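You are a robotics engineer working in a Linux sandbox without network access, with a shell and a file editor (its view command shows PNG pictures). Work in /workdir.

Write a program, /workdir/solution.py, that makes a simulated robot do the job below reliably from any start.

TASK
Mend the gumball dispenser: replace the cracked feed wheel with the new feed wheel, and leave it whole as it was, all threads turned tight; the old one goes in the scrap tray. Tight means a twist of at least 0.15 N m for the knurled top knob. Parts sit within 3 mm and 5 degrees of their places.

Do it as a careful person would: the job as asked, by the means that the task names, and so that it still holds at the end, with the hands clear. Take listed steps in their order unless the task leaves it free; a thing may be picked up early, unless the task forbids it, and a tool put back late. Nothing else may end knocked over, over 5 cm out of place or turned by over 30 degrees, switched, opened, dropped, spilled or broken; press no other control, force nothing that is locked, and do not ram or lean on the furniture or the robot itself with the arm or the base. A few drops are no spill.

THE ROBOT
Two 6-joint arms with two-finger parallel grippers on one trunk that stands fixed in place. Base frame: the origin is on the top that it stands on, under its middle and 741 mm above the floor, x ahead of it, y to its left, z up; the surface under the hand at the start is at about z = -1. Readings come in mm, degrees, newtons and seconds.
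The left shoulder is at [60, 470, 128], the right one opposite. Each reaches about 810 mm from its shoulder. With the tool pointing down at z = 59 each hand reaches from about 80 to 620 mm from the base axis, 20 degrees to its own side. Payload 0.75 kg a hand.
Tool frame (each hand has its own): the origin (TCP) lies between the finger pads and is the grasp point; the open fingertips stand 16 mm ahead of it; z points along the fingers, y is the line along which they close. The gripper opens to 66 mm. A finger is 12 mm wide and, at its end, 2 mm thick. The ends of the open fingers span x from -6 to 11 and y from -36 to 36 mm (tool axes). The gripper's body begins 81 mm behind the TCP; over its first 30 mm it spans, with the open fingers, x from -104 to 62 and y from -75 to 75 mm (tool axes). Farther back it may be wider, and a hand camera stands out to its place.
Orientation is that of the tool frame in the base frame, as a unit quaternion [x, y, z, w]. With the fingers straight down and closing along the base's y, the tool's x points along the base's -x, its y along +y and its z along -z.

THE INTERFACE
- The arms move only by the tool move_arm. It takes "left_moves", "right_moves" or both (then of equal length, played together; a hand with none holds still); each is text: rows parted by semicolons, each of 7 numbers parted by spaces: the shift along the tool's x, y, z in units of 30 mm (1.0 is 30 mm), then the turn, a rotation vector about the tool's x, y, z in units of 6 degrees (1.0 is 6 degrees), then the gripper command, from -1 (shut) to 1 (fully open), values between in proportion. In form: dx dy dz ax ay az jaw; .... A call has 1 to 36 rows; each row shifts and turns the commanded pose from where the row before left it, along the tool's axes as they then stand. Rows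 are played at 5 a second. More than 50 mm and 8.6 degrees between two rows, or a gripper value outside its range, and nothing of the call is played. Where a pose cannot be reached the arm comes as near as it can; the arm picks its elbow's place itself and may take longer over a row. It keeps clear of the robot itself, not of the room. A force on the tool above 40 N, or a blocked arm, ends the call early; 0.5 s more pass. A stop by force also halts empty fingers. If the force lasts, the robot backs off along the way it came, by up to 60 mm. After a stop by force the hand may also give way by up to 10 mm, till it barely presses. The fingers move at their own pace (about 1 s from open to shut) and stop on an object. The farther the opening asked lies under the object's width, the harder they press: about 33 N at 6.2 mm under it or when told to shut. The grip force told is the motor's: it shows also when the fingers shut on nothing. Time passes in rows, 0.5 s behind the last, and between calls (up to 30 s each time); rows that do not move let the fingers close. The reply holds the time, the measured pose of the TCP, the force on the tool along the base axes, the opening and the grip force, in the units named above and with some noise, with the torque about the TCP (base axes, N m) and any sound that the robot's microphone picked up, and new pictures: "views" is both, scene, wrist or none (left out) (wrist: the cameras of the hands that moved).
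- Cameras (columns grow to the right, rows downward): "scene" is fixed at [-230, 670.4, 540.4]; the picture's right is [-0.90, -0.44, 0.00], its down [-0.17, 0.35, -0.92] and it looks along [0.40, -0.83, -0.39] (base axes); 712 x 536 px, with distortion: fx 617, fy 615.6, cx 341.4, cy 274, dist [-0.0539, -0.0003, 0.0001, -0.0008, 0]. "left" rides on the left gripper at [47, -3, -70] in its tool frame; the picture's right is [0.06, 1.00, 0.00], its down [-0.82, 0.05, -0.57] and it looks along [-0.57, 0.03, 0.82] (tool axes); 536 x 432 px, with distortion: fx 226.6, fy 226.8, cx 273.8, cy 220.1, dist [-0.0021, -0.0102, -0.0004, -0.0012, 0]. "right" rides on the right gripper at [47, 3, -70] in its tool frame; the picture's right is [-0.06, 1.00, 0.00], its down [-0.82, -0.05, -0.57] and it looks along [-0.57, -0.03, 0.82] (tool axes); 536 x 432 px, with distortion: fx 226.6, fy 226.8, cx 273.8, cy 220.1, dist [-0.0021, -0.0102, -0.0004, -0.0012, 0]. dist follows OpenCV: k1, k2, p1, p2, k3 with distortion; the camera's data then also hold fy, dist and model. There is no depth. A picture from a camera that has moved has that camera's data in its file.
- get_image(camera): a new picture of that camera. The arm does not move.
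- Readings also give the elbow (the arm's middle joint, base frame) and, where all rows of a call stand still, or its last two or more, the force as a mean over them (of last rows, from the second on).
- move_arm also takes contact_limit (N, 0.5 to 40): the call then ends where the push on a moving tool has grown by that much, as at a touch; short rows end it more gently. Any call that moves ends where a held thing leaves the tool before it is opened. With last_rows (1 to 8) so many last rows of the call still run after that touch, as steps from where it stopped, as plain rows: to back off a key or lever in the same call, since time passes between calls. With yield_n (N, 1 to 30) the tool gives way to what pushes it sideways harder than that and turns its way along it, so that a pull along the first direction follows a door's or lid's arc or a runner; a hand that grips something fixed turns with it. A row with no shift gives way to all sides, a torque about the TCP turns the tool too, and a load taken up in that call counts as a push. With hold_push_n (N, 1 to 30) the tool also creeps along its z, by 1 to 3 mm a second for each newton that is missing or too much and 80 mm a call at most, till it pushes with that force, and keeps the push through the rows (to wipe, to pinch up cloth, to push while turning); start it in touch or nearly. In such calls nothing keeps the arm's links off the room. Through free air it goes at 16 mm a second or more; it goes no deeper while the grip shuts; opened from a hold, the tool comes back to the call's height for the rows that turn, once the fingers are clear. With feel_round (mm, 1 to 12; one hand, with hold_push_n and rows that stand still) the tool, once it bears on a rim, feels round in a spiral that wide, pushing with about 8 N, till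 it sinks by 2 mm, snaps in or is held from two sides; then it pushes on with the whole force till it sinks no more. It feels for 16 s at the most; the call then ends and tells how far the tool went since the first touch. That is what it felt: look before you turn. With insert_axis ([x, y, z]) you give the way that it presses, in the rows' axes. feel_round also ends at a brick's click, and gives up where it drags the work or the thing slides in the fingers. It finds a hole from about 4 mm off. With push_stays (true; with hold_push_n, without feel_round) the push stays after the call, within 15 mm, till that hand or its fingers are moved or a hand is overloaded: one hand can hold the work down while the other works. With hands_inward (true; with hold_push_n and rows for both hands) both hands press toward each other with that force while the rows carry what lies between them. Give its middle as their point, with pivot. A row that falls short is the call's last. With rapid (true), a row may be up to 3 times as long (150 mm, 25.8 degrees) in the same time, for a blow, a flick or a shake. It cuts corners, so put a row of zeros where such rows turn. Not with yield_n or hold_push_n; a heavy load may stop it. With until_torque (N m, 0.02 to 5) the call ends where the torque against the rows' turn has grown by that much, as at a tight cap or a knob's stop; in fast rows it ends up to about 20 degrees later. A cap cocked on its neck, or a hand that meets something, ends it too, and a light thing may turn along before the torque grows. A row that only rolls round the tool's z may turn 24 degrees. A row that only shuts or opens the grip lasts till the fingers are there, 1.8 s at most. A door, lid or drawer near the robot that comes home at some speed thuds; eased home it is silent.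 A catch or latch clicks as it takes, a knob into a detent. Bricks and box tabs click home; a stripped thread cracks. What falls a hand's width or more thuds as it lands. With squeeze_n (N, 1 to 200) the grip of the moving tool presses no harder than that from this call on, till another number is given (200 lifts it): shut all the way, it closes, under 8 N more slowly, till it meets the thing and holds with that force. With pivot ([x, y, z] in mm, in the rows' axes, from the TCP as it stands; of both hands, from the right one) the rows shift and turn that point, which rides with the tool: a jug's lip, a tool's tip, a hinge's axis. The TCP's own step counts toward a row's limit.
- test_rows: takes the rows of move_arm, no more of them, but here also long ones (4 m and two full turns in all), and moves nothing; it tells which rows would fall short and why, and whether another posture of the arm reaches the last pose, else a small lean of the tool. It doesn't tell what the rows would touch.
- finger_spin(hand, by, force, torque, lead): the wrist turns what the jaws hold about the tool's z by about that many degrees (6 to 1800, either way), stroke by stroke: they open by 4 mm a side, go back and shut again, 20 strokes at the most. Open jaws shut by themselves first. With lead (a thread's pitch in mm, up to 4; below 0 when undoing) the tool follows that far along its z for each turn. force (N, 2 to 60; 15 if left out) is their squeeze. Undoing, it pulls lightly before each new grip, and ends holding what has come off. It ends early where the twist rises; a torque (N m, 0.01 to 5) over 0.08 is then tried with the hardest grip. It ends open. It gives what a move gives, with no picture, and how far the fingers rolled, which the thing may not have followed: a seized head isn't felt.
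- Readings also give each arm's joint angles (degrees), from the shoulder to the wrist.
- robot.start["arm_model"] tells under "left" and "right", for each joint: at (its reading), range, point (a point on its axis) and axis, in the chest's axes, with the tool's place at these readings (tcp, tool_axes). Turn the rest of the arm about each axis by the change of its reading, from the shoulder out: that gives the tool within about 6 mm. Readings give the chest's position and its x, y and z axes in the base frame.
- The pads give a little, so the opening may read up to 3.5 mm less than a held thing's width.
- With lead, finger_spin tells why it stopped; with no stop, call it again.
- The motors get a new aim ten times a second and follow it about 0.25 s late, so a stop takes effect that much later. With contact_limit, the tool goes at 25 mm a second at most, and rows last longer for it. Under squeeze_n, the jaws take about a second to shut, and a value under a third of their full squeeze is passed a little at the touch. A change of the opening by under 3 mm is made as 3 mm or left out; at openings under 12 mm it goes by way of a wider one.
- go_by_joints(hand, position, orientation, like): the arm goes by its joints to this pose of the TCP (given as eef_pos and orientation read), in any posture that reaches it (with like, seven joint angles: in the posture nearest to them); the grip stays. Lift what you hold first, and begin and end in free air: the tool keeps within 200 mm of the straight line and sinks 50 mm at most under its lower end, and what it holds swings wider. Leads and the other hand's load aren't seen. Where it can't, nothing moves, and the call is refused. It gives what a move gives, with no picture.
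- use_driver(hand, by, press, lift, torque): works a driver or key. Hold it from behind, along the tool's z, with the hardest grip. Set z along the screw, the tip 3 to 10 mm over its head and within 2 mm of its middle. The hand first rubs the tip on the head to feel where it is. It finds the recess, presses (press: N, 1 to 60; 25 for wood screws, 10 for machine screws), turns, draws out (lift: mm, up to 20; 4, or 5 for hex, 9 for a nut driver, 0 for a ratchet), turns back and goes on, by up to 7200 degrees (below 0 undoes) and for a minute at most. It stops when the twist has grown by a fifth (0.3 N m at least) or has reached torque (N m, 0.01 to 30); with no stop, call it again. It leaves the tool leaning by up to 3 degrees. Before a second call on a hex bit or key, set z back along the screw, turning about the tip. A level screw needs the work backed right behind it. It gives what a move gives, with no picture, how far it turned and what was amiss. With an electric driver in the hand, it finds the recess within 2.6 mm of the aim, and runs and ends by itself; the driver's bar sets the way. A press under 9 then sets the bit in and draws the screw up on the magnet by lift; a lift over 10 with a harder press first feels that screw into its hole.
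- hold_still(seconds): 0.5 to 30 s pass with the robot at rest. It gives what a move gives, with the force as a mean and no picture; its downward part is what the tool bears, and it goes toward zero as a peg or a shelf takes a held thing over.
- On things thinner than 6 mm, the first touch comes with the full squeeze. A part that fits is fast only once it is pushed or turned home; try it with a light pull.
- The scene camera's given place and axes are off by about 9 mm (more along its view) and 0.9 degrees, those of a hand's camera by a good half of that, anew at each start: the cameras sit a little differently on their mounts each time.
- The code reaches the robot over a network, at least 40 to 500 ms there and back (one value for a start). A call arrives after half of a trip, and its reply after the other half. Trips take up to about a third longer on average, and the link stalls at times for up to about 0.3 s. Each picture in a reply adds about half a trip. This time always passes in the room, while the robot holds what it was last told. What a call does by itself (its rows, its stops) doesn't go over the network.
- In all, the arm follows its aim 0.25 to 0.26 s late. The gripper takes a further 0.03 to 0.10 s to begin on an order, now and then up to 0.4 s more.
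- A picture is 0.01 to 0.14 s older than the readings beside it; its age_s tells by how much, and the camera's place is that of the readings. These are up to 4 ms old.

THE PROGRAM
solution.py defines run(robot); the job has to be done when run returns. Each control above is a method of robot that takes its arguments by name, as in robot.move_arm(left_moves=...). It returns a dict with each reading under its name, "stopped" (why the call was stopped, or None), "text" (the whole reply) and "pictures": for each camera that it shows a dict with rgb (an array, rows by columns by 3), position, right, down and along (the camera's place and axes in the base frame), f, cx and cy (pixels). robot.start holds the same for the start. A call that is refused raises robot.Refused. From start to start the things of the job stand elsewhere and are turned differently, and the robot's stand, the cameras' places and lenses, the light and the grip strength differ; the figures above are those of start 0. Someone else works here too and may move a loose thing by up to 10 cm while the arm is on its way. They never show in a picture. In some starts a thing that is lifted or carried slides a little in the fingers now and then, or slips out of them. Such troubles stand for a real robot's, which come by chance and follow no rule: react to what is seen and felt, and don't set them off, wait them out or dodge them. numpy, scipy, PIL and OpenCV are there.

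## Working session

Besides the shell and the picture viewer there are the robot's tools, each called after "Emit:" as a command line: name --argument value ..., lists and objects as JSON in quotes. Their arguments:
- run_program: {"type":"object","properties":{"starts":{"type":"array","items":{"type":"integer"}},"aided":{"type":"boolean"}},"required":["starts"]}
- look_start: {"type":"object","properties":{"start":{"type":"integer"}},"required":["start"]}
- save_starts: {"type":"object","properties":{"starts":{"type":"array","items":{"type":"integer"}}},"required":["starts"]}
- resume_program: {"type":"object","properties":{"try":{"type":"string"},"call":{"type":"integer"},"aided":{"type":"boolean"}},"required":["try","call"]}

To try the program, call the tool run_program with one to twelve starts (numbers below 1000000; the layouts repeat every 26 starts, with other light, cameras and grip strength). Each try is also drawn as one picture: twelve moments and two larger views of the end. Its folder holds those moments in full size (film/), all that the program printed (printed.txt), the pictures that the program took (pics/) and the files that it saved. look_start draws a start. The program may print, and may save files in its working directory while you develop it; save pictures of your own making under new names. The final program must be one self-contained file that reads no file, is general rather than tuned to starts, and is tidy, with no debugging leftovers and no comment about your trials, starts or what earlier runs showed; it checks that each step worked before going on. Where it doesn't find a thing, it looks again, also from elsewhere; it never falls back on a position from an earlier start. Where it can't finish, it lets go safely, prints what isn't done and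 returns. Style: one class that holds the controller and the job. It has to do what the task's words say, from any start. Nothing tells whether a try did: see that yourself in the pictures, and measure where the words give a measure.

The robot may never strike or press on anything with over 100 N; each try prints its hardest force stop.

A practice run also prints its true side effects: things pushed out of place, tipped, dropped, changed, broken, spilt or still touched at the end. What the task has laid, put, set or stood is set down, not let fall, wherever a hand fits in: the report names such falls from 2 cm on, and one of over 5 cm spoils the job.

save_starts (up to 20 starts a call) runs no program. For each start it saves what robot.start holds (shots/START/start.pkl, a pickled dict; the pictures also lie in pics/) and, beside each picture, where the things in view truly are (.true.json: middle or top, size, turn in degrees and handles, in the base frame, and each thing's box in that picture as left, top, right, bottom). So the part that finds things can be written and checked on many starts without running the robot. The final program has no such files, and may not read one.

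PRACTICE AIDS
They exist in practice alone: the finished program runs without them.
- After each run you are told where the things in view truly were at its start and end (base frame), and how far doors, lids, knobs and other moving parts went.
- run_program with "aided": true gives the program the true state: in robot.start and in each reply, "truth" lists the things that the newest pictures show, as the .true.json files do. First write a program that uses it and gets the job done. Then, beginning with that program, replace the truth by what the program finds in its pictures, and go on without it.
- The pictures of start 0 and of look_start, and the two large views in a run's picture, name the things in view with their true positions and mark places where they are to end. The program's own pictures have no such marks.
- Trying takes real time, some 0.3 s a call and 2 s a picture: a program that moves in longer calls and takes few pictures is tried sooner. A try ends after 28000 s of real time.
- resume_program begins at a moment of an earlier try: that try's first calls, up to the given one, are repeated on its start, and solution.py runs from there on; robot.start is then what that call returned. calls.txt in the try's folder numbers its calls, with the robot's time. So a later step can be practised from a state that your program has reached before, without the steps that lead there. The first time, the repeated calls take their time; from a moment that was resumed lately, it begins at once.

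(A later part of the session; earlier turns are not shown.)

```bash
cd /workdir && cat src/8job.py; cat dev/dbg.py dev/e12.py dev/build.py dev/o.sh dev/show.py
```

```text
    # ------------------------------------------------------------------------ finding things again

    def looks_of(self, name):
        """The shape that shows where a thing is, and how far that shape lies over the thing's foot."""
        if name == "base" and self.stack:
            shape, height = PARTS[self.stack[-1]].shown_as
            return SHAPES[shape], height * UP
        return SHAPES[PARTS[name].shape if name in PARTS else name], np.zeros(3)

    def locate(self, name, views):
        """Bring a thing's pose up to date; tells whether it is much as it was."""
        thing, (shape, rise) = self.things[name], self.looks_of(name)
        found = match(shape, views, thing.place + rise, about_z(thing.yaw))
        if found.score < SURE:
            found = find(shape, views, [self.table + rise[2]], apart(PLAN, thing.place) < 160)
        if found.score < SURE:
            raise Mishap(f"the {name} is not where it was")
        moved = apart(found.place, thing.place)
        turned = wrap(bearing(found.axes[:, 0]) - thing.yaw, shape.period) if shape.period else 0
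        thing.place, thing.yaw = found.place - rise, thing.yaw + turned
        if name == "base":
            self.place_base(thing.place)
        return moved < 15 and abs(turned) < 10

    def look_round(self, hand, name, place, axes):
        """Views of a thing from both sides of a tool pose, where fingers and load hide the least of it."""
        arm, (shape, rise), views = self.arms[hand], self.looks_of(name), [self.look(hand)]
        mount, origin = camera_mount(arm.nominal, arm.calibration), self.things[name].place + rise
        points = origin + outline(shape, place + axes @ mount[0] - origin, holes=False)[0]
        for side in (-1, 1):
            shifts = grid((90, 30), (30, 30), (25, 25)) + [-30, 90 * side, 0]
            places = place + shifts @ about_z(bearing(axes[:, 1]) - 90).T
            pixels = project(views[0].picture, (places[:, None] + axes @ mount[0], axes @ mount[1]), points)
            costs = (self.strain(hand, self.angles_for(hand, places, axes)) + np.linalg.norm(shifts, axis=1) / 60
                     - 12 * sample(views[0].usable, pixels).mean(axis=1))
            if np.isfinite(costs).any():
                self.travel(hand, places[costs.argmin()], axes)
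                views.append(self.look(hand))
        return views[-2:]

    def gauge(self, hand):
        """Check that the part is still held, and measure how it sits in the fingers."""
        held, part, view = self.held, PARTS[self.held.name], self.look(hand, past_load=False)
        if abs(self.reading[hand + "_width"] - part.width) > 3.5:
            raise Mishap(f"the {held.name} is not held well")
        shape, (place, axes), guesses = SHAPES[part.shape], self.pose(hand), []
        shifts = grid((9, 1.5), (0, 1), (9, 1.5)) @ axes.T
        for pitch in range(-15, 16, 5):
            pivoted = axes @ about_y(pitch)
            pose = place + axes @ part.pinch + pivoted @ (held.place - part.pinch), pivoted @ held.axes
            scores = edge_scores(shape, [view], *pose, shifts) - (np.linalg.norm(shifts, axis=1) + abs(pitch)) / 200
            guesses.append((scores.max(), pose[0] + shifts[scores.argmax()], pose[1]))
        pose = fit(shape, [view], *max(guesses, key=lambda guess: guess[0])[1:], spread=[2, 2, 2, 3, 3, 3])
        if edge_scores(shape, [view], *pose)[0] > 0.25:
            held.place, held.axes = (pose[0] - place) @ axes, axes.T @ pose[1]

    # ------------------------------------------------------------------------------ handling parts

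    def backed_off(self, hand, place, axes, distance):
        place = place - distance * axes[:, 2]
        return place, within_reach(hand, place - self.arms[hand].shift, axes)

    def carrying(self, foot, yaw):
        """The tool's pose at which the held part stands upright at a place."""
        axes = about_z(yaw) @ self.held.axes.T
        return foot - axes @ self.held.place, axes

    def home_yaw(self, name):
        """Wheel and plate line up with the outlet; round parts go back turned as they stood."""
        return self.things["base"].yaw if SHAPES[PARTS[name].shape].period else 0.0

    def reach_for(self, name, hand, azimuth, tilt):
        """Look at a part on the way in and set the open fingers on it; false if it has moved."""
        part, views = PARTS[name], []

        def grasp(distance):
            return self.backed_off(hand, *grasp_pose(part, self.things[name].place, azimuth, tilt), distance)

        self.call_on(hand)
        self.set_opening(hand, 66)
        for go, distance in ((self.travel, HOVER), (self.line, 35)):
            go(hand, *grasp(distance))
            views.append(self.look(hand))
            if not self.locate("base" if name in self.stack else name, views):
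                self.line(hand, *self.backed_off(hand, *self.pose(hand), HOVER - distance))
                return False
        self.set_opening(hand, part.loose)
        self.line(hand, *grasp(8), step=5)
        self.settle(hand, *grasp(8), level=1.5, height=2.5)
        self.line(hand, *grasp(0), step=3, free=False)
        self.settle(hand, *grasp(0), level=0.6, height=1.3)
        if np.linalg.norm(self.pose(hand)[0] - grasp(0)[0]) > 4:
            raise Mishap(f"the fingers did not get to the {name}")
        return True

    def take(self, hand, name):
        """Grip the part that the fingers are at, and lift it clear."""
        part, thing, (place, axes) = PARTS[name], self.things[name], self.pose(hand)
        if abs(self.set_opening(hand, part.firm) - part.width) > 3:
            raise Mishap(f"the fingers missed the {name}")
        self.held = SimpleNamespace(name=name, place=(thing.place - place) @ axes, axes=axes.T @ about_z(thing.yaw))
        lift = 45
        if name in self.stack:
            self.stack.remove(name)
            lift = ROD_TIP + ROD_GAP - part.seat
        self.line(hand, place + lift * UP, axes, step=4, free=False)
        self.gauge(hand)

    def let_go(self, hand):
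        """Open the fingers, note where the part stands, and draw back."""
        held, (place, axes) = self.held, self.pose(hand)
        self.things[held.name] = SimpleNamespace(place=place + axes @ held.place, yaw=bearing(axes @ held.axes[:, 0]))
        self.held = None
        self.set_opening(hand, PARTS[held.name].loose)
        self.line(hand, *self.backed_off(hand, place + 4 * UP, axes, 8), step=4, free=False)
        self.line(hand, *self.backed_off(hand, place, axes, HOVER))
        self.set_opening(hand, 66)

    def put_down(self, hand, foot, yaw):
        self.travel(hand, *self.carrying(foot + 45 * UP, yaw))
        self.gauge(hand)
        place, axes = self.carrying(foot, yaw)
        self.line(hand, place + 14 * UP, axes, step=6)
        self.settle(hand, place + 14 * UP, axes, level=2, height=2.5)
        if abs(self.lower(hand, place, axes, 9)) > 9:
            raise Mishap(f"the {self.held.name} found no footing")
        self.let_go(hand)

    def put_on(self, hand):
        """Lower the held part over the rod to its seat, feeling round for the way in if it is held up."""
        name, part, base = self.held.name, PARTS[self.held.name], self.things["base"]

        def over_base(height, offset=0):
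            return self.carrying(base.place + height * UP + offset, self.home_yaw(name))

        while not self.locate("base", self.look_round(hand, "base", *over_base(ROD_TIP + ROD_GAP))):
            pass
        self.travel(hand, *over_base(ROD_TIP + ROD_GAP))
        for offset in PECKS:
            self.gauge(hand)
            start = over_base(part.seat + part.entry + 7, offset)
            self.line(hand, *start, step=4)
            self.settle(hand, *start, level=0.4, height=2)
            if abs(self.lower(hand, *over_base(part.seat, offset), 5)) < min(part.entry / 2, 4):
                break
            self.line(hand, *start, step=4, free=False)
        else:
            raise Mishap(f"the {name} did not go down to its seat")
        self.stack.append(name)
        self.let_go(hand)
        self.place_base(base.place)

    def bring(self, name, target):
        for _ in range(6):
            move = self.plan(name, target)
            if self.reach_for(name, move.hand, move.azimuth, move.tilt):
                self.take(move.hand, name)
                if move.target == "seat":
                    self.put_on(move.hand)
                else:
                    self.put_down(move.hand, move.place, move.yaw)
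                if move.target == target:
                    return
        raise Failure(f"the {name} could not be moved")

    # ------------------------------------------------------------------------------------ the knob

    def knob_pose(self, hand, roll):
        place = self.things["base"].place + KNOB_GRIP * UP
        return self.backed_off(hand, place, tool_axes(bearing(place - SHOULDER[hand]), 0, roll), 0)

    def go_to_knob(self):
        """Set the nearer hand on the knob; gives it and the ends of the stroke that its wrist has room for."""
        hand = min(HANDS, key=lambda each: apart(self.things["base"].place, SHOULDER[each]))
        while not self.reach_for("knob", hand, bearing(self.things["base"].place - SHOULDER[hand]), 0):
            pass
        ends = []
        for way in (-1, 1):
            rolls = way * np.arange(0, 151, 10)
            postures = np.array([self.angles_for(hand, *self.knob_pose(hand, roll)) for roll in rolls])
            clear = self.clearance(hand, postures, self.things["base"].place) > 10
            ends.append(rolls[np.logical_and.accumulate(clear[1:]).sum()])
        return hand, ends

    def grip_knob(self, hand, roll):
        knob = PARTS["knob"]
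        self.set_opening(hand, knob.loose)
        self.roll(hand, roll)
        self.settle(hand, *self.knob_pose(hand, roll), level=0.7, height=1.5)
        if abs(self.set_opening(hand, knob.firm) - knob.width) > 2:
            raise Mishap("the fingers missed the knob")

    def leave_knob(self, hand):
        self.set_opening(hand, PARTS["knob"].loose)
        self.roll(hand, 0)
        self.line(hand, *self.backed_off(hand, *self.pose(hand), HOVER))

    def unscrew(self):
        hand, (low, high) = self.go_to_knob()
        for _ in range(int(THREAD_TURNS * 360 / (high - low)) + 1):
            self.grip_knob(hand, high)
            self.roll(hand, low, step=15)
        self.leave_knob(hand)

    def mend(self):
        self.take_stock()
        self.unscrew()
        for name in ("knob", "lid", "globe", "plate"):
            self.bring(name, "aside")
        self.bring("cracked wheel", "tray")
        for name in ("new wheel", "plate", "globe", "lid", "knob"):
            self.bring(name, "seat")


# ---- debug wrapper (dev only)
import pickle, sys, traceback, copy, time as _time
np.set_printoptions(precision=1, suppress=True, linewidth=170)
LOG=[]; OUT=[]; TRUTH={}; DEPTH=[0]; NPIC=[0]; SEEN=[]; JOB=[]
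def fmt(x):
    if isinstance(x,(float,np.floating)): return '%.2f'%x
    if isinstance(x,np.ndarray) and x.shape==(3,3): return 'R(y%.0f l%.1f)'%(bearing(x[:,1])-90,min(lean(x),180-lean(x)))
    if isinstance(x,SimpleNamespace): return 'v%s'%getattr(x,'n','') if hasattr(x,'picture') else '{'+' '.join(k+':'+fmt(v) for k,v in vars(x).items())+'}'
    if isinstance(x,(list,tuple)): return '('+' '.join(map(fmt,x))+')'
    return str(x)
def say(*a): OUT.append('[%d] '%len(LOG)+'.'*DEPTH[0]+' '.join(map(fmt,a)))
def take_truth(rep):
    for t in rep.get('truth') or []:
        if 'centre' in t: TRUTH[t['name']]=t
class Spy:
    def __init__(s,r): s.r=r; s.start=r.start; s.Refused=r.Refused; take_truth(r.start)
    def __getattr__(s,n):
        def f(**k):
            rep=getattr(s.r,n)(**k); take_truth(rep)
            d=dict(rep); d['pictures']={c:{a:b for a,b in p.items() if a!='rgb'} for c,p in (rep.get('pictures') or {}).items()}
            if JOB: d['arms']={h:dict(aim=a.aim,goal=a.goal.copy(),bias=a.bias.copy(),way=a.way.copy(),cal=a.calibration.copy()) for h,a in JOB[0].arms.items()}
            d['stack']=[fr.name for fr in traceback.extract_stack() if fr.name not in ('w','f')][-6:]
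            LOG.append((n,k,d))
            t=[l for l in rep['text'].split('\n') if not l.startswith(('time','left_','right_','chest','taken','stops so')) and 'allow a turn' not in l]
            if t or rep['stopped']: say('   !!',n,t,rep['stopped'])
            return rep
        return f
def dump(extra=None):
    pickle.dump(dict(log=LOG,extra=extra),open('log.pkl','wb')); open('out.txt','w').write('\n'.join(OUT)+'\n'); pickle.dump(SEEN,open('seen.pkl','wb'))
def st(j,h,tag,p=None):
    r=j.reading; say(tag,'t',r['time'],j.pose(h)[0]-(0 if p is None else p),'roll',j.joints(h)[5],'lag',j.arms[h].goal[5]-j.joints(h)[5],'F',r[h+'_wrist_force'],'T',r[h+'_torque'],'w',r[h+'_width'],r[h+'_grasp_force'])
def short(k): return k.split()[0 if 'wheel' in k else -1]
def tr(*n):
    if TRUTH: say('   truth',*[(short(k),np.array(TRUTH[k]['centre']),int(TRUTH[k]['yaw']),TRUTH[k]['tilt']) for k in TRUTH if short(k) in n])
def small(v):
    if not hasattr(v,'small'): v.small=(dict(v.picture,rgb=cv2.imencode('.jpg',v.picture['rgb'],[1,97])[1]),v.camera,np.packbits(v.usable<.5))
    return v.small
def hook(name,before=None,after=None):
    f=getattr(GumballRepair,name,None)
    if f is None: return
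    def w(j,*a,**k):
        if before: before(j,*a,**k)
        n=len(LOG); DEPTH[0]+=1
        try: r=f(j,*a,**k)
        except (Mishap,Failure) as e:
            if not hasattr(e,'told'): e.told=1; say('XX',name,repr(e))
            raise
        finally: DEPTH[0]-=1
        if after: after(j,r,len(LOG)-n,*a,**k)
        return r
    setattr(GumballRepair,name,w)
def save_state(j,key):
    d={k:(v.astype(np.int16) if k.endswith('_gap') else v) for k,v in vars(j).items() if k not in ('robot','reading')}
    pickle.dump(d,open('state_%s.pkl'%key,'wb')); say('=== STATE',key,'t',j.reading['time'])
_match=match
def match(shape,views,place,axes,*a,**k):
    r=_match(shape,views,place,axes,*a,**k); nm=[n for n,s in SHAPES.items() if s is shape][0]
    if len(views)<9: SEEN.append((nm,[small(v) for v in views],r.place,r.axes)); say('match#%d'%(len(SEEN)-1),nm,len(views),'d',r.place-place,'yaw',wrap(bearing(r.axes[:,0])-bearing(axes[:,0]),shape.period or 360),'s',r.score)
    return r
LAST={}
def _looked(j,r,n,*a,**k): LAST['view']=r
def _gauged(j,r,n,h,*a,**k):
    H=j.held; p,R=j.pose(h); nm=PARTS[H.name].shape; pose=p+R@H.place,R@H.axes; SEEN.append((nm,[small(LAST['view'])],*pose))
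    say('gauge#%d'%(len(SEEN)-1),H.place,'d',H.place-LAST['held'].place,turn_vector(H.axes@LAST['held'].axes.T),'lean',lean(pose[1]),'s',edge_scores(SHAPES[nm],[LAST['view']],*pose)[0],'w',j.reading[h+'_width'])
hook('look',after=_looked)
hook('gauge',lambda j,*a,**k:LAST.update(held=copy.deepcopy(j.held)),_gauged)
hook('bring',lambda j,n,t:save_state(j,n.split()[0]+'_'+t),lambda j,r,c,n,t:tr('base',n.split()[0]))
hook('unscrew',lambda j:save_state(j,'unscrew'),lambda j,r,c:tr('base','knob','lid'))
hook('tighten',lambda j:save_state(j,'tighten'),lambda j,r,c:tr('base','knob','lid'))
hook('take_stock',after=lambda j,r,n:say('stock',*[(k,j.things[k].place) for k in ('base','new wheel','tray')]))
hook('plan',after=lambda j,r,n,*a:say('plan',r))
hook('settle',after=lambda j,r,n,h,p,R,**k:(n>5 or not r) and say('settle',r,n,j.pose(h)[0]-p))
def _lowered(j,r,n,h,p,R,*a,**k):
    A=j.arms[h]; E=np.array([forward(h,read_joints(d,h)+A.calibration[:6])[0]-forward(h,d['arms'][h]['goal'])[0] for _,_,d in LOG[len(LOG)-n:]])
    say('lower',r,n,'side',np.hypot(*E[:-2,:2].T).max() if n>2 else 0,'lag',E[:-3,2].max() if n>3 else 0,E[-4:,2],'F',[round(d[h+'_wrist_force'][2]) for _,_,d in LOG[-5:]],'end',j.pose(h)[0]-p)
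hook('lower',after=_lowered)
hook('play',lambda j,paths,*a,**k:LAST.update(paths=paths))
def _travelled(j,r,n,h,*a):
    g=j.clearance(h,LAST['paths'][h])
    if g.min()<12: say('travel gaps',g[0],g.min(),g[-1],len(g))
hook('travel',after=_travelled)
for _n in ('reach_for','take','put_on','put_down','locate','look_round','grip_knob','let_go'): hook(_n)
def begin(robot):
    j=GumballRepair(Spy(robot)); JOB.append(j)
    if STATE: vars(j).update(STATE)
    return j
def run(robot):
    j=begin(robot)
    try: j.mend(); save_state(j,'end')
    except Exception: say(traceback.format_exc()[-700:]); save_state(j,'fail')
    finally: dump()
import sys,glob,pickle,base64,zlib
# usage: build.py experiment [run [key]]
t=''.join(open(f).read() for f in sorted(glob.glob('/workdir/src/[1-8]*.py')))+open('/workdir/dev/dbg.py').read()
if len(sys.argv)>2:
    run=glob.glob('/workdir/runs/%s*'%sys.argv[2])[0]
    if len(sys.argv)>3: b=open(run+'/state_%s.pkl'%sys.argv[3],'rb').read()
    else: b=pickle.dumps(pickle.load(open(run+'/log.pkl','rb'))['extra'])
    t+='\nimport base64,zlib\nSTATE=pickle.loads(zlib.decompress(base64.b64decode(%r)))\n'%base64.b64encode(zlib.compress(b))
else: t+='\nSTATE=None\n'
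open('/workdir/solution.py','w').write(t+open('/workdir/dev/%s.py'%sys.argv[1]).read())
#!/bin/bash
# o.sh run start [grep -v pattern]
sed 's/  */ /g; s/\[ /[/g; s/ \]/]/g' /workdir/runs/$(printf %03d $((10#$1)))_start$2/out.txt | grep -v "${3:-zzzz}" | grep -v '^ \|^$' | cut -c1-${4:-200}
# show.py run start idx...  -> overlays
exec(open('/workdir/dev/tools.py').read())
S=seen(*sys.argv[1:3]); ims=[]
for k in sys.argv[3:]:
    nm,V,p,R=S[int(k.rstrip('f'))]
    for v in V: ims.append(overlay(SHAPES[nm],unpack(v),p,R,420,pad=150 if k.endswith('f') else 14))
sheet(ims,min(4,len(ims)))
```

```bash
cd /workdir; cat dev/tools.py; cat dev/e13.py; cat dev/a7.py
```

```text
import pickle,time,glob,sys
_t=''.join(open(f).read() for f in sorted(glob.glob('/workdir/src/[1-8]*.py'))); open('/tmp/all.py','w').write(_t); exec(compile(_t,'/tmp/all.py','exec'))
np.set_printoptions(precision=2, suppress=True, linewidth=170)
def overlay(shape,view,place,axes,size=520,holes=True,pad=14,box=None):
    _,px,_=seen_edges(shape,view,place,axes,holes); ok=sample(view.usable,px)>.5
    ins=(px>0).all(1)&(px<[536,432]).all(1); q=px[ins] if ins.any() else px
    if box is not None: q=project(view.picture,view.camera,place+np.array(box,float)@axes.T)
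    c=(q.min(0)+q.max(0))/2; s=size/((q.max(0)-q.min(0)).max()+2*pad)
    M=np.array([[-s,0,size/2+s*c[0]],[0,-s,size/2+s*c[1]]])
    im=cv2.warpAffine(np.ascontiguousarray(view.picture['rgb'][:,:,::-1]),M,(size,size),flags=cv2.INTER_CUBIC)
    for p,o in zip(px@M[:,:2].T+M[:,2],ok): cv2.circle(im,tuple((p*16).astype(int)),16,(0,255,0) if o else (255,0,255),-1,cv2.LINE_AA,4)
    return im
def sheet(ims,cols,f='/tmp/m.png'):
    ims=list(ims)
    while len(ims)%cols: ims.append(ims[0]*0)
    cv2.imwrite(f,np.vstack([np.hstack(ims[i:i+cols]) for i in range(0,len(ims),cols)]))
def fit_ring(views,place,axes,r,z,shape=None,reaches=(4,3,2,2,1.5,1.5)):
    """free r,z of one ring with the axis fixed"""
    x=np.array([r,z],float)
    for reach in reaches:
        A=[];b=[]
        for v in views:
            pl,ax=getattr(v,'part',(place,axes))
            sh=SimpleNamespace(section=shape.section if shape else np.zeros((1200,320),bool),rings=[(r,z)],walls=(),holes=(),ball=None)
            pts,_,n=seen_edges(sh,v,pl,ax)
            if not len(pts): continue
            f=lambda x: project(v.picture,v.camera,pl+np.c_[pts[:,:2]*x[0]/r,np.full(len(pts),x[1])]@ax.T)
            o,w=edge_offsets(v,f(x),n,reach); w=w/(1+(o/(.5*reach))**2)
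            A.append(slopes(lambda x:(f(x)*n).sum(1),x)[1]*w[:,None]); b.append(o*w)
        x+=np.linalg.lstsq(np.vstack(A),np.concatenate(b),rcond=None)[0]
    return x
def rz_map(views,place,axes,r0,r1,z0,z1,sc=8,facing=None):
    """edge evidence of coaxial rings as a picture of (r,z)"""
    r,z=np.meshgrid(np.arange(r0,r1,.25),np.arange(z1,z0,-.25)); tot=0;cnt=0
    for v in views:
        pl,ax=getattr(v,'part',(place,axes))
        a0=bearing((v.camera[0]-pl)@ax)
        for a in (np.arange(0,360,10) if facing is None else a0+np.arange(-facing,facing+1,8)):
            P=pl+(r[...,None]*heading(a)+z[...,None]*UP)@ax.T; px=project(v.picture,v.camera,P); t=unit(project(v.picture,v.camera,P+.1*ax@heading(a+90))-px+1e-9)
            g=sample(v.grain,px); tot=tot-g[...,0]*(t[...,0]**2-t[...,1]**2)-g[...,1]*2*t[...,0]*t[...,1]; cnt=cnt+sample(v.usable,px)
    m=tot/np.maximum(cnt,1); im=cv2.cvtColor(cv2.resize((np.clip(m/m.max(),0,1)**2*255).astype(np.uint8),None,fx=sc/4,fy=sc/4),cv2.COLOR_GRAY2BGR)
    for k in range(int(np.ceil(r0/10))*10,int(r1),10): x=int((k-r0+.125)*sc); im[::4,x]=(0,0,255); cv2.putText(im,str(k),(x+2,12),0,.4,(0,255,255))
    for k in range(int(np.ceil((z0+1)/10))*10,int(z1),10): y=int((z1-k+.125)*sc); im[y,::4]=(0,0,255); cv2.putText(im,str(k),(0,y-2),0,.4,(0,255,255))
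    return im
def load(run):
    d=glob.glob('/workdir/runs/%s*'%run)[0]; e=pickle.load(open(d+'/log.pkl','rb'))
    j=GumballRepair.__new__(GumballRepair); j.arms,X=e['extra']
    return j,X,pickle.load(open(d+'/shots.pkl','rb')),e['log']
def zoom(view,place,half,size=520,gamma=1):
    c=project(view.picture,view.camera,place); s=size/2/(half*view.picture['f']/((place-view.camera[0])@view.camera[1][:,2]))
    M=np.array([[-s,0,size/2+s*c[0]],[0,-s,size/2+s*c[1]]])
    return cv2.warpAffine(np.ascontiguousarray(view.picture['rgb'][:,:,::-1]),M,(size,size),flags=cv2.INTER_CUBIC)
def fit_params(make,x0,groups,reaches=(4,3,2,2,1.5,1.5),prior=1.5):
    """groups: [views,place,axes,spread]; make(x)->shape (same point count needs small steps)"""
    x=np.array(x0,float)
    for reach in reaches:
        A=[];b=[]; n=len(x); m=n+6*len(groups)
        for gi,g in enumerate(groups):
            for v in g[0]:
                sh=make(x); eye=(v.camera[0]-g[1])@g[2]; pts,px,nr=seen_edges(sh,v,g[1],g[2]); o,w=edge_offsets(v,px,nr,reach); w=w/(1+(o/(.5*reach))**2)
                J=np.zeros((len(pts),m))
                from scipy.spatial import cKDTree
                for k in range(n):
                    s2=make(x+1e-3*np.eye(n)[k]); s2.section=s2.section&False; p2=outline(s2,eye)[0]; d,i=cKDTree(p2).query(pts)
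                    J[:,k]=((project(v.picture,v.camera,g[1]+p2[i]@g[2].T)-px)*nr).sum(1)/1e-3*(d<.01)
                J[:,n+6*gi:n+6*gi+6]=slopes(lambda c:(project(v.picture,v.camera,g[1]+c[:3]+pts@(turn(c[3:])@g[2]).T)*nr).sum(1),np.zeros(6))[1]
                A.append(J*w[:,None]); b.append(o*w)
        sp=np.r_[np.full(n,prior),np.maximum(np.concatenate([g[3] for g in groups]),1e-4)]
        A.append(np.diag(1/sp)); b.append(np.r_[(x0-x)/prior,np.zeros(m-n)])
        d=np.linalg.lstsq(np.vstack(A),np.concatenate(b),rcond=None)[0]; x+=d[:n]
        for gi,g in enumerate(groups): c=d[n+6*gi:][:6]; g[1]=g[1]+c[:3]; g[2]=turn(c[3:])@g[2]
    return x
box=lambda r0,r1,z0,z1:[(r0,z0),(r1,z0),(r1,z1),(r0,z1)]
def cached(n):
    j=GumballRepair.__new__(GumballRepair); j.arms,shots,T=pickle.load(open('/workdir/cache/%s.pkl'%n,'rb'))
    return j,{h:[j.view_of(h,s) for s in shots[h]] for h in HANDS},T
CACHED=sorted(int(f.split('/')[-1][:-4]) for f in glob.glob('/workdir/cache/*.pkl'))
def rundir(r,s=None): return sorted(glob.glob('/workdir/runs/%03d_*'%int(r) if s is None else '/workdir/runs/%03d_start%s'%(int(r),s)))[0]
def unpack(s):
    pic=dict(s[0],rgb=cv2.imdecode(s[0]['rgb'],1)); h,w=pic['rgb'].shape[:2]
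    return make_view(pic,s[1],np.unpackbits(s[2]).reshape(h,w)>0)
def seen(r,s): return pickle.load(open(rundir(r,s)+'/seen.pkl','rb'))
def log(r,s): return pickle.load(open(rundir(r,s)+'/log.pkl','rb'))['log']
def run(robot):
    j=begin(robot); rng=np.random.default_rng(1); TAG={}
    try:
        for h in HANDS:
            p,R=survey_pose(h,*SURVEY[1])
            j.reading=j.robot.go_by_joints(hand=h,position=list(p),orientation=list(Rotation.from_matrix(R).as_quat())); j.forget_aim(h); j.arms[h].aim=(p,R); say(h,j.reading['time'],inverse(h,p,R)-j.joints(h))
        for k in range(14):
            G={}
            for h in HANDS:
                while True:
                    b=rng.uniform(5,50); t=rng.uniform(0,45); r=rng.uniform(200,480)
                    q=inverse(h,*survey_pose(h,b,r,b+rng.uniform(-30,30),t,0))
                    if joint_margin(q)>12: break
                G[h]=q
            n=max(len(swing_path(h,j.arms[h].goal,G[h])) for h in HANDS)
            j.play({h:swing_path(h,j.arms[h].goal,G[h],n) for h in HANDS},free=False); TAG[len(LOG)]='swing'
            j.play({h:[G[h]]*2 for h in HANDS},free=False); TAG[len(LOG)]='rest'
            for rep in range(3):
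                w=rng.choice([-1,1],6); size=rng.choice([.15,.3,.6])
                for i in range(4):
                    j.play({h:[j.arms[h].goal+w*size] for h in HANDS},free=False); TAG[len(LOG)]='step%d'%i
                j.play({h:[j.arms[h].goal] for h in HANDS},free=False); TAG[len(LOG)]='rest2'
    except Exception: say(traceback.format_exc()[-700:])
    finally: dump(TAG)
__name__='x'; exec(open('/workdir/dev/a6.py').read())
from scipy.optimize import least_squares
def grav(h,Q):
    e,w,p,R=arm_points(h,Q); u=heading(Q[:,0]); c=(w+p)/2
    r=lambda a,b:((a-b)*u).sum(1)/500
    ax=about_z(Q[:,0])@about_y(Q[:,1]+Q[:,2])@about_z(Q[:,3])
    return np.c_[0*Q[:,0],r(c,SHOULDER[h]),r(c,e),-np.cross(c-w,UP).__mul__(ax[...,2]).sum(1)/100,-np.cross(c-w,UP).__mul__(ax[...,1]).sum(1)/100,0*Q[:,0]]
run=int(sys.argv[1])
for s in sys.argv[2:]:
    for h in HANDS:
        L=log(run,s); X=[]; pq=None
        for n,k,d in L:
            if h+'_moves' not in k or 'roll' in d['stack']: continue
            q=read_joints(d,h); a=d['arms'][h]; st=d['stack']
            if st[-2]=='snap' and pq is not None: X.append((q,a['aim'],a['way'],abs(q-ppq)>1.5,0))
            elif st[-2]=='settle' and 'grip_knob' not in st: X.append((q,a['aim'],np.sign(q-pq),abs(q-pq)>.15,1))
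            ppq=pq if pq is not None else q*0; pq=q
        Q=np.array([x[0] for x in X]); P=np.array([x[1][0] for x in X]); A=np.array([x[1][1] for x in X]); W=np.array([x[2] for x in X]); M=np.array([x[3] for x in X]); K=np.array([x[4] for x in X])[:,None]; G=grav(h,Q)
        P0=np.array([280,150*SIDE[h],335])
        def res(x):
            D=turn(x[3:6]); return (inverse(h,P0+x[:3]+(P-P0)@D.T,D@A)-Q-W*np.where(K,x[18:24],x[6:12])-G*x[12:18])*M
        x=least_squares(lambda x:np.r_[res(x).ravel(),x*.01],np.zeros(24),loss='soft_l1',f_scale=.15).x; r=res(x)
        print(s,h,len(X),'D',x[:6],'sag',x[13:17],'\n   db',x[6:12],'db_settle',x[18:],'rms',np.sqrt((r**2).sum(0)/M.sum(0)))
```

```bash
cd /workdir && cat dev/a6.py dev/a8.py; dev/o.sh 14 0 | head -150
```

```text
exec(open('/workdir/dev/tools.py').read())
def jac(h,q):
    p0,R0=forward(h,q)
    return slopes(lambda x:np.r_[forward(h,x)[0]/1000,np.radians(turn_vector(forward(h,x)[1]@R0.T))],q)[1]*180/np.pi
def table(r,s,h):
    rows=[]
    for i,(n,k,d) in enumerate(log(r,s)):
        if h+'_moves' not in k or 'roll' in d['stack']: continue
        q=read_joints(d,h); a=d['arms'][h]; c=inverse(h,*a['aim']); tau=jac(h,q).T@np.r_[d[h+'_wrist_force'],d[h+'_torque']]
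        rows.append(SimpleNamespace(i=i+1,q=q,e=c-q,tau=-tau,way=a['way'],miss=a['goal']-a['cal'][:6]-q,bias=a['bias'],st=d['stack'],goal=a['goal']))
    return rows
if __name__=='__main__':
  for s in (0,31,37):
    for h in HANDS:
        R=table(14,s,h); E=np.array([r.e for r in R]); T=np.array([r.tau for r in R])
        k=[np.polyfit(T[:,i],E[:,i],1) for i in range(6)]
        print(s,h,'Nm/deg',np.array([np.polyfit(E[:,i],T[:,i],1)[0] for i in range(6)]),'off',np.array([a[1] for a in k]),'res',np.array([np.std(E[:,i]-np.polyval(k[i],T[:,i])) for i in range(6)]))
        for kind,f in (('swing',lambda r:r.st[-2] in('swing','travel')),('line',lambda r:r.st[-2]=='line' and 'lower' not in r.st),('settle',lambda r:r.st[-2]=='settle')):
            o=[]
            for i in range(6):
                X=[(r.way[i],r.e[i]) for p,r in zip(R,R[1:]) if f(r) and abs(r.q[i]-p.q[i])>.12]
                X=np.array(X); c=np.polyfit(X[:,0],X[:,1],1) if len(X)>3 and X[:,0].std()>0 else None
                o.append('%.2f±%.2f'%(c[0],np.std(X[:,1]-np.polyval(c,X[:,0]))) if c is not None else '-')
            print('    ',kind,*o)
__name__='x'; exec(open('/workdir/dev/a7.py').read().split('run=int')[0])
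np.set_printoptions(formatter={'float':lambda x:'%5.2f'%x})
for s in (0,31,27):
    e=pickle.load(open(rundir(15,s)+'/log.pkl','rb')); L,TAG=e['log'],e['extra']
    for h in HANDS:
        I=sorted(TAG); T=np.array([TAG[i] for i in I]); Q=np.array([read_joints(L[i-1][2],h) for i in I]); A=[L[i-1][2]['arms'][h] for i in I]
        P=np.array([a['aim'][0] for a in A]); R=np.array([a['aim'][1] for a in A]); W=np.array([a['way'] for a in A]); G=grav(h,Q)
        def res(x):
            D=turn(x[3:6]); return inverse(h,P[0]+x[:3]+(P-P[0])@D.T,D@R)-Q-W*x[6:12]-G*x[12:18]
        x=least_squares(lambda x:np.r_[res(x)[T=='rest2'].ravel(),x*.03],np.zeros(18)).x; r=res(x)*W
        print(s,h,'D',x[:6],'db',x[6:12],'sag',x[13:17])
        if h=='left':
          for t in ('swing','rest','step0','step1','step3','rest2'): print('     ',t.ljust(6),r[T==t].mean(0),r[T==t].std(0))
[24] stock (base [156.8 -15. -0.8]) (new wheel [143.5 -211.6 -1.1]) (tray [197. 183.5 -1.8])
[24] === STATE unscrew t 50.70
[28] ...match#0 capped lid 1 d [0.1 1. 0.3] yaw -0.00 s 0.89
[30] ...match#1 capped lid 2 d [0. 0. 0.] yaw -0.00 s 0.88
[87] ..settle True 7 [0.3 -0.2 -0.2]
[92] truth (base [162. -11. 113.] -112 0) (lid [163. -13. 204.] -112 0) (knob [164. -12. 233.] 122 0)
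[92] === STATE knob_aside t 203.80
[92] .plan {hand:left tilt:0 azimuth:230 target:aside place:[288. 376. -0.8] yaw:0.00 cost:4.91}
[98] ...match#2 capped lid 1 d [0.7 0.3 -0.1] yaw -0.00 s 0.93
[100] ...match#3 capped lid 2 d [-0. -0. -0.2] yaw -0.00 s 0.91
[114] ..settle False 12 [2.1 1.4 2.5]
[127] ..settle False 12 [1.3 0.1 1.]
[130] ..gauge#4 [-0.1 -0. 19.3] d [0.9 1.1 -0.8] [-0.1 -0.2 -0.] lean 0.41 s 0.61 w 27.00
[133] ..gauge#5 [0. -0.3 19.3] d [0.2 -0.2 0.] [0.4 0.3 0.] lean 0.86 s 0.70 w 27.00
[144] ..lower -0.99 9 side 0.87 lag 0.53 [0.5 2.6 3.9 1.5] F (4 11 23 25 -4) end [-0.2 0.1 -0.6]
[148] truth (base [162. -11. 113.] -112 0) (knob [292. 376. 8.] 123 0)
[148] === STATE lid_aside t 281.30
[148] .plan {hand:left tilt:10 azimuth:290 target:aside place:[456. 124. -0.8] yaw:0.00 cost:5.68}
[152] ...match#6 lid 1 d [0.4 0. -0.1] yaw -0.00 s 0.77
[154] ...match#7 lid 2 d [-0.1 -0.1 0.] yaw -0.00 s 0.76
[164] ..gauge#8 [7.4 -0.1 36.6] d [0.1 0.1 0.4] [0.1 0. -0.] lean 0.63 s 0.80 w 25.20
[167] ..gauge#9 [7.4 -0.1 36.6] d [0. 0. -0.] [-0.1 -0.1 0.] lean 0.27 s 0.77 w 25.20
[176] ..lower -1.98 8 side 1.94 lag 2.33 [2.3 5.9 9.2 2.1] F (2 5 13 11 -2) end [0.7 -1.1 -1.8]
[180] truth (base [162. -11. 113.] -112 0) (lid [462. 124. 14.] -112 0)
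[180] === STATE globe_aside t 330.80
[180] .plan {hand:right tilt:20 azimuth:90 target:aside place:[260. -352. -0.8] yaw:50.00 cost:9.84}
[186] ...match#10 seated globe 1 d [0.6 0. -0.] yaw -0.00 s 0.77
[188] ...match#11 seated globe 2 d [0. 0. -0.] yaw -0.00 s 0.74
[198] ..gauge#12 [40.5 -0.6 105.5] d [0.5 -0.3 -0.2] [0. 0.1 -0.] lean 0.40 s 0.57 w 48.10
[201] ..gauge#13 [41. -0.5 105.4] d [0.5 0.1 -0.2] [-0. 0.2 0.] lean 0.04 s 0.50 w 48.10
[212] ..lower -0.56 10 side 1.84 lag 0.56 [0.6 2.5 4.6 1.3] F (3 11 15 24 -2) end [-0.9 1.6 -0.4]
[216] truth (base [162. -11. 113.] -112 0) (globe [266. -349. 53.] -62 0)
[216] === STATE plate_aside t 397.50
[216] .plan {hand:left tilt:40 azimuth:310 target:aside place:[36. 236. -0.8] yaw:50.00 cost:7.56}
[222] ...match#14 base with plate 1 d [-0.7 1.3 -0.1] yaw 144.00 s 0.77
[223] .plan {hand:left tilt:40 azimuth:310 target:aside place:[36. 236. -0.8] yaw:194.00 cost:7.57}
[226] ...match#15 base with plate 1 d [0.2 -0.1 -0.3] yaw -8.00 s 0.77
[228] ...match#16 base with plate 2 d [-0. 0.1 0.1] yaw 0.00 s 0.77
[237] ..gauge#17 [14.5 -0.2 21.4] d [0.3 0.4 -0.8] [0.1 0.4 -0.1] lean 0.95 s 0.79 w 28.90
[240] ..gauge#18 [14.6 -0.1 21.5] d [0.1 0.1 0.1] [-0.2 -0. 0.1] lean 0.23 s 0.87 w 28.50
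[251] ..lower 0.84 9 side 1.17 lag 1.46 [1.5 3.4 5.5 1.1] F (4 9 13 19 -2) end [0.5 -0.9 0.8]
[255] truth (base [162. -11. 113.] -112 0) (plate [42. 234. 8.] -61 0)
[255] === STATE cracked_tray t 469.40
[255] .plan {hand:left tilt:40 azimuth:220 target:tray place:[197. 183.5 2.2] yaw:466.00 cost:3.10}
[260] ...match#19 base with wheel 1 d [0.8 -0. -0.1] yaw 22.08 s 0.75
[261] .plan {hand:left tilt:40 azimuth:220 target:tray place:[197. 183.5 2.2] yaw:488.08 cost:3.11}
[264] ...match#20 base with wheel 1 d [-0.1 -0. -0.] yaw -0.13 s 0.76
[266] ...match#21 base with wheel 2 d [0. 0. -0.] yaw 0.08 s 0.78
[278] ..settle True 7 [-0.2 0.3 -1.2]
[282] ..gauge#22 [18.5 0. 25.2] d [0.9 -0.7 -1.3] [3.2 0.2 3.2] lean 0.70 s 0.76 w 17.80
[284] ..gauge#23 [18.4 0.1 25.3] d [-0.1 0. 0.1] [0. -0. -0.1] lean 0.52 s 0.74 w 17.80
[293] ..lower 1.07 8 side 0.88 lag 1.30 [1.1 2. 4.5 1.4] F (3 3 8 14 1) end [0.5 -0.8 1.2]
[297] truth (base [162. -11. 113.] -112 0) (cracked [202. 182. 18.] -142 0)
[297] === STATE new_seat t 540.00
[297] .plan {hand:right tilt:40 azimuth:350 target:seat place:[158.6 -12.4 86.5] yaw:158.03 cost:3.22}
[302] ...match#24 wheel 1 d [-1.2 -1. -0.5] yaw -0.01 s 0.87
[304] ...match#25 wheel 2 d [0.1 0.2 0.2] yaw -0.04 s 0.88
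[311] ..gauge#26 [18.6 0.1 26.8] d [0.2 0.5 -0.6] [-0.2 0.1 -0.] lean 0.53 s 0.81 w 18.50
[317] ...match#27 base 2 d [0.6 -1.5 0.2] yaw -2.49 s 0.82
[319] ..gauge#28 [19.2 -0. 26.3] d [0.6 -0.2 -0.5] [3.3 -0. 3.6] lean 0.32 s 0.78 w 17.80
[329] ..settle True 9 [0.1 -0.3 -0.3]
[375] ..lower 2.26 46 side 2.02 lag 5.48 [2.1 5.1 8. 2.] F (6 5 9 10 -3) end [0.1 0.1 2.6]
[379] truth (base [162. -11. 113.] -112 0) (new [164. -12. 102.] 122 0)
[379] === STATE plate_seat t 651.50
[379] .plan {hand:left tilt:40 azimuth:350 target:seat place:[159.3 -13.9 94.7] yaw:155.54 cost:3.26}
[385] ...match#29 plate 1 d [-0.4 0.4 0.2] yaw -24.00 s 0.87
[386] .plan {hand:left tilt:35 azimuth:0 target:seat place:[159.3 -13.9 94.7] yaw:155.54 cost:3.69}
[389] ...match#30 plate 1 d [0.1 -0.2 0.3] yaw 0.00 s 0.85
[391] ...match#31 plate 2 d [0.1 0. -0.1] yaw 12.00 s 0.85
[392] .plan {hand:left tilt:40 azimuth:350 target:seat place:[159.3 -13.9 94.7] yaw:155.54 cost:3.46}
[395] ...match#32 plate 1 d [-0. 0.2 -0.2] yaw -20.00 s 0.86
[396] .plan {hand:left tilt:35 azimuth:10 target:seat place:[159.3 -13.9 94.7] yaw:155.54 cost:3.69}
[399] ...match#33 plate 1 d [-0.1 -0.4 0.4] yaw 20.00 s 0.82
[400] .plan {hand:left tilt:40 azimuth:350 target:seat place:[159.3 -13.9 94.7] yaw:155.54 cost:3.46}
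[403] ...match#34 plate 1 d [0.1 0.3 -0.3] yaw -4.00 s 0.85
[405] ...match#35 plate 2 d [-0. -0.1 0.1] yaw -12.00 s 0.86
[406] .plan {hand:left tilt:35 azimuth:10 target:seat place:[159.3 -13.9 94.7] yaw:155.54 cost:3.69}
[409] ...match#36 plate 1 d [0.2 -0.2 -0.1] yaw 36.00 s 0.81
[410] .XX bring Failure('the plate could not be moved')
[410] Traceback (most recent call last):
<run_path>.Failure: the plate could not be moved
[410] === STATE fail t 704.60
```

View /workdir/start0/pics/000_scene.png

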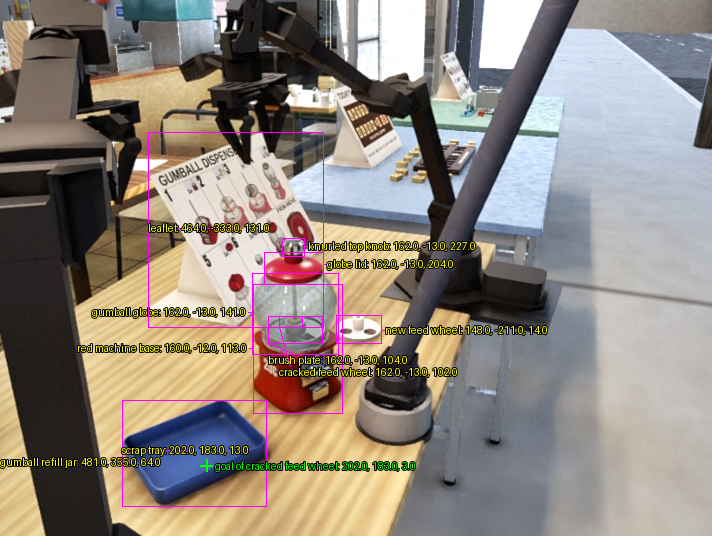

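```bash
cd /workdir && ls runs runs/014_start0; cat runs/014_start0/printed.txt | head -30; du -sh runs; df -h /workdir | tail -1; python3 dev/show.py 14 0 14 17 29 30 32 33 34 36
```

```text
runs:
003_start0
004_start0
004_start4
004_start7
005_start0
005_start6
006_start0
007_start0
008_start0
009_start0
010_start0
011_start0
012_start0
013_start27
013_start28
013_start29
013_start30
013_start31
013_start33
013_start34
013_start37
013_start39
013_start40
013_start42
013_start46
014_start0
014_start31
014_start37
015_start0
015_start27
015_start31

runs/014_start0:
calls.txt
film
film.png
log.pkl
out.txt
pics
printed.txt
seen.pkl
solution.py
state_cracked_tray.pkl
state_fail.pkl
state_globe_aside.pkl
state_knob_aside.pkl
state_lid_aside.pkl
state_new_seat.pkl
state_plate_aside.pkl
state_plate_seat.pkl
state_unscrew.pkl
633M	runs
/dev/vda        252G  3.1G   79G   4% /
```

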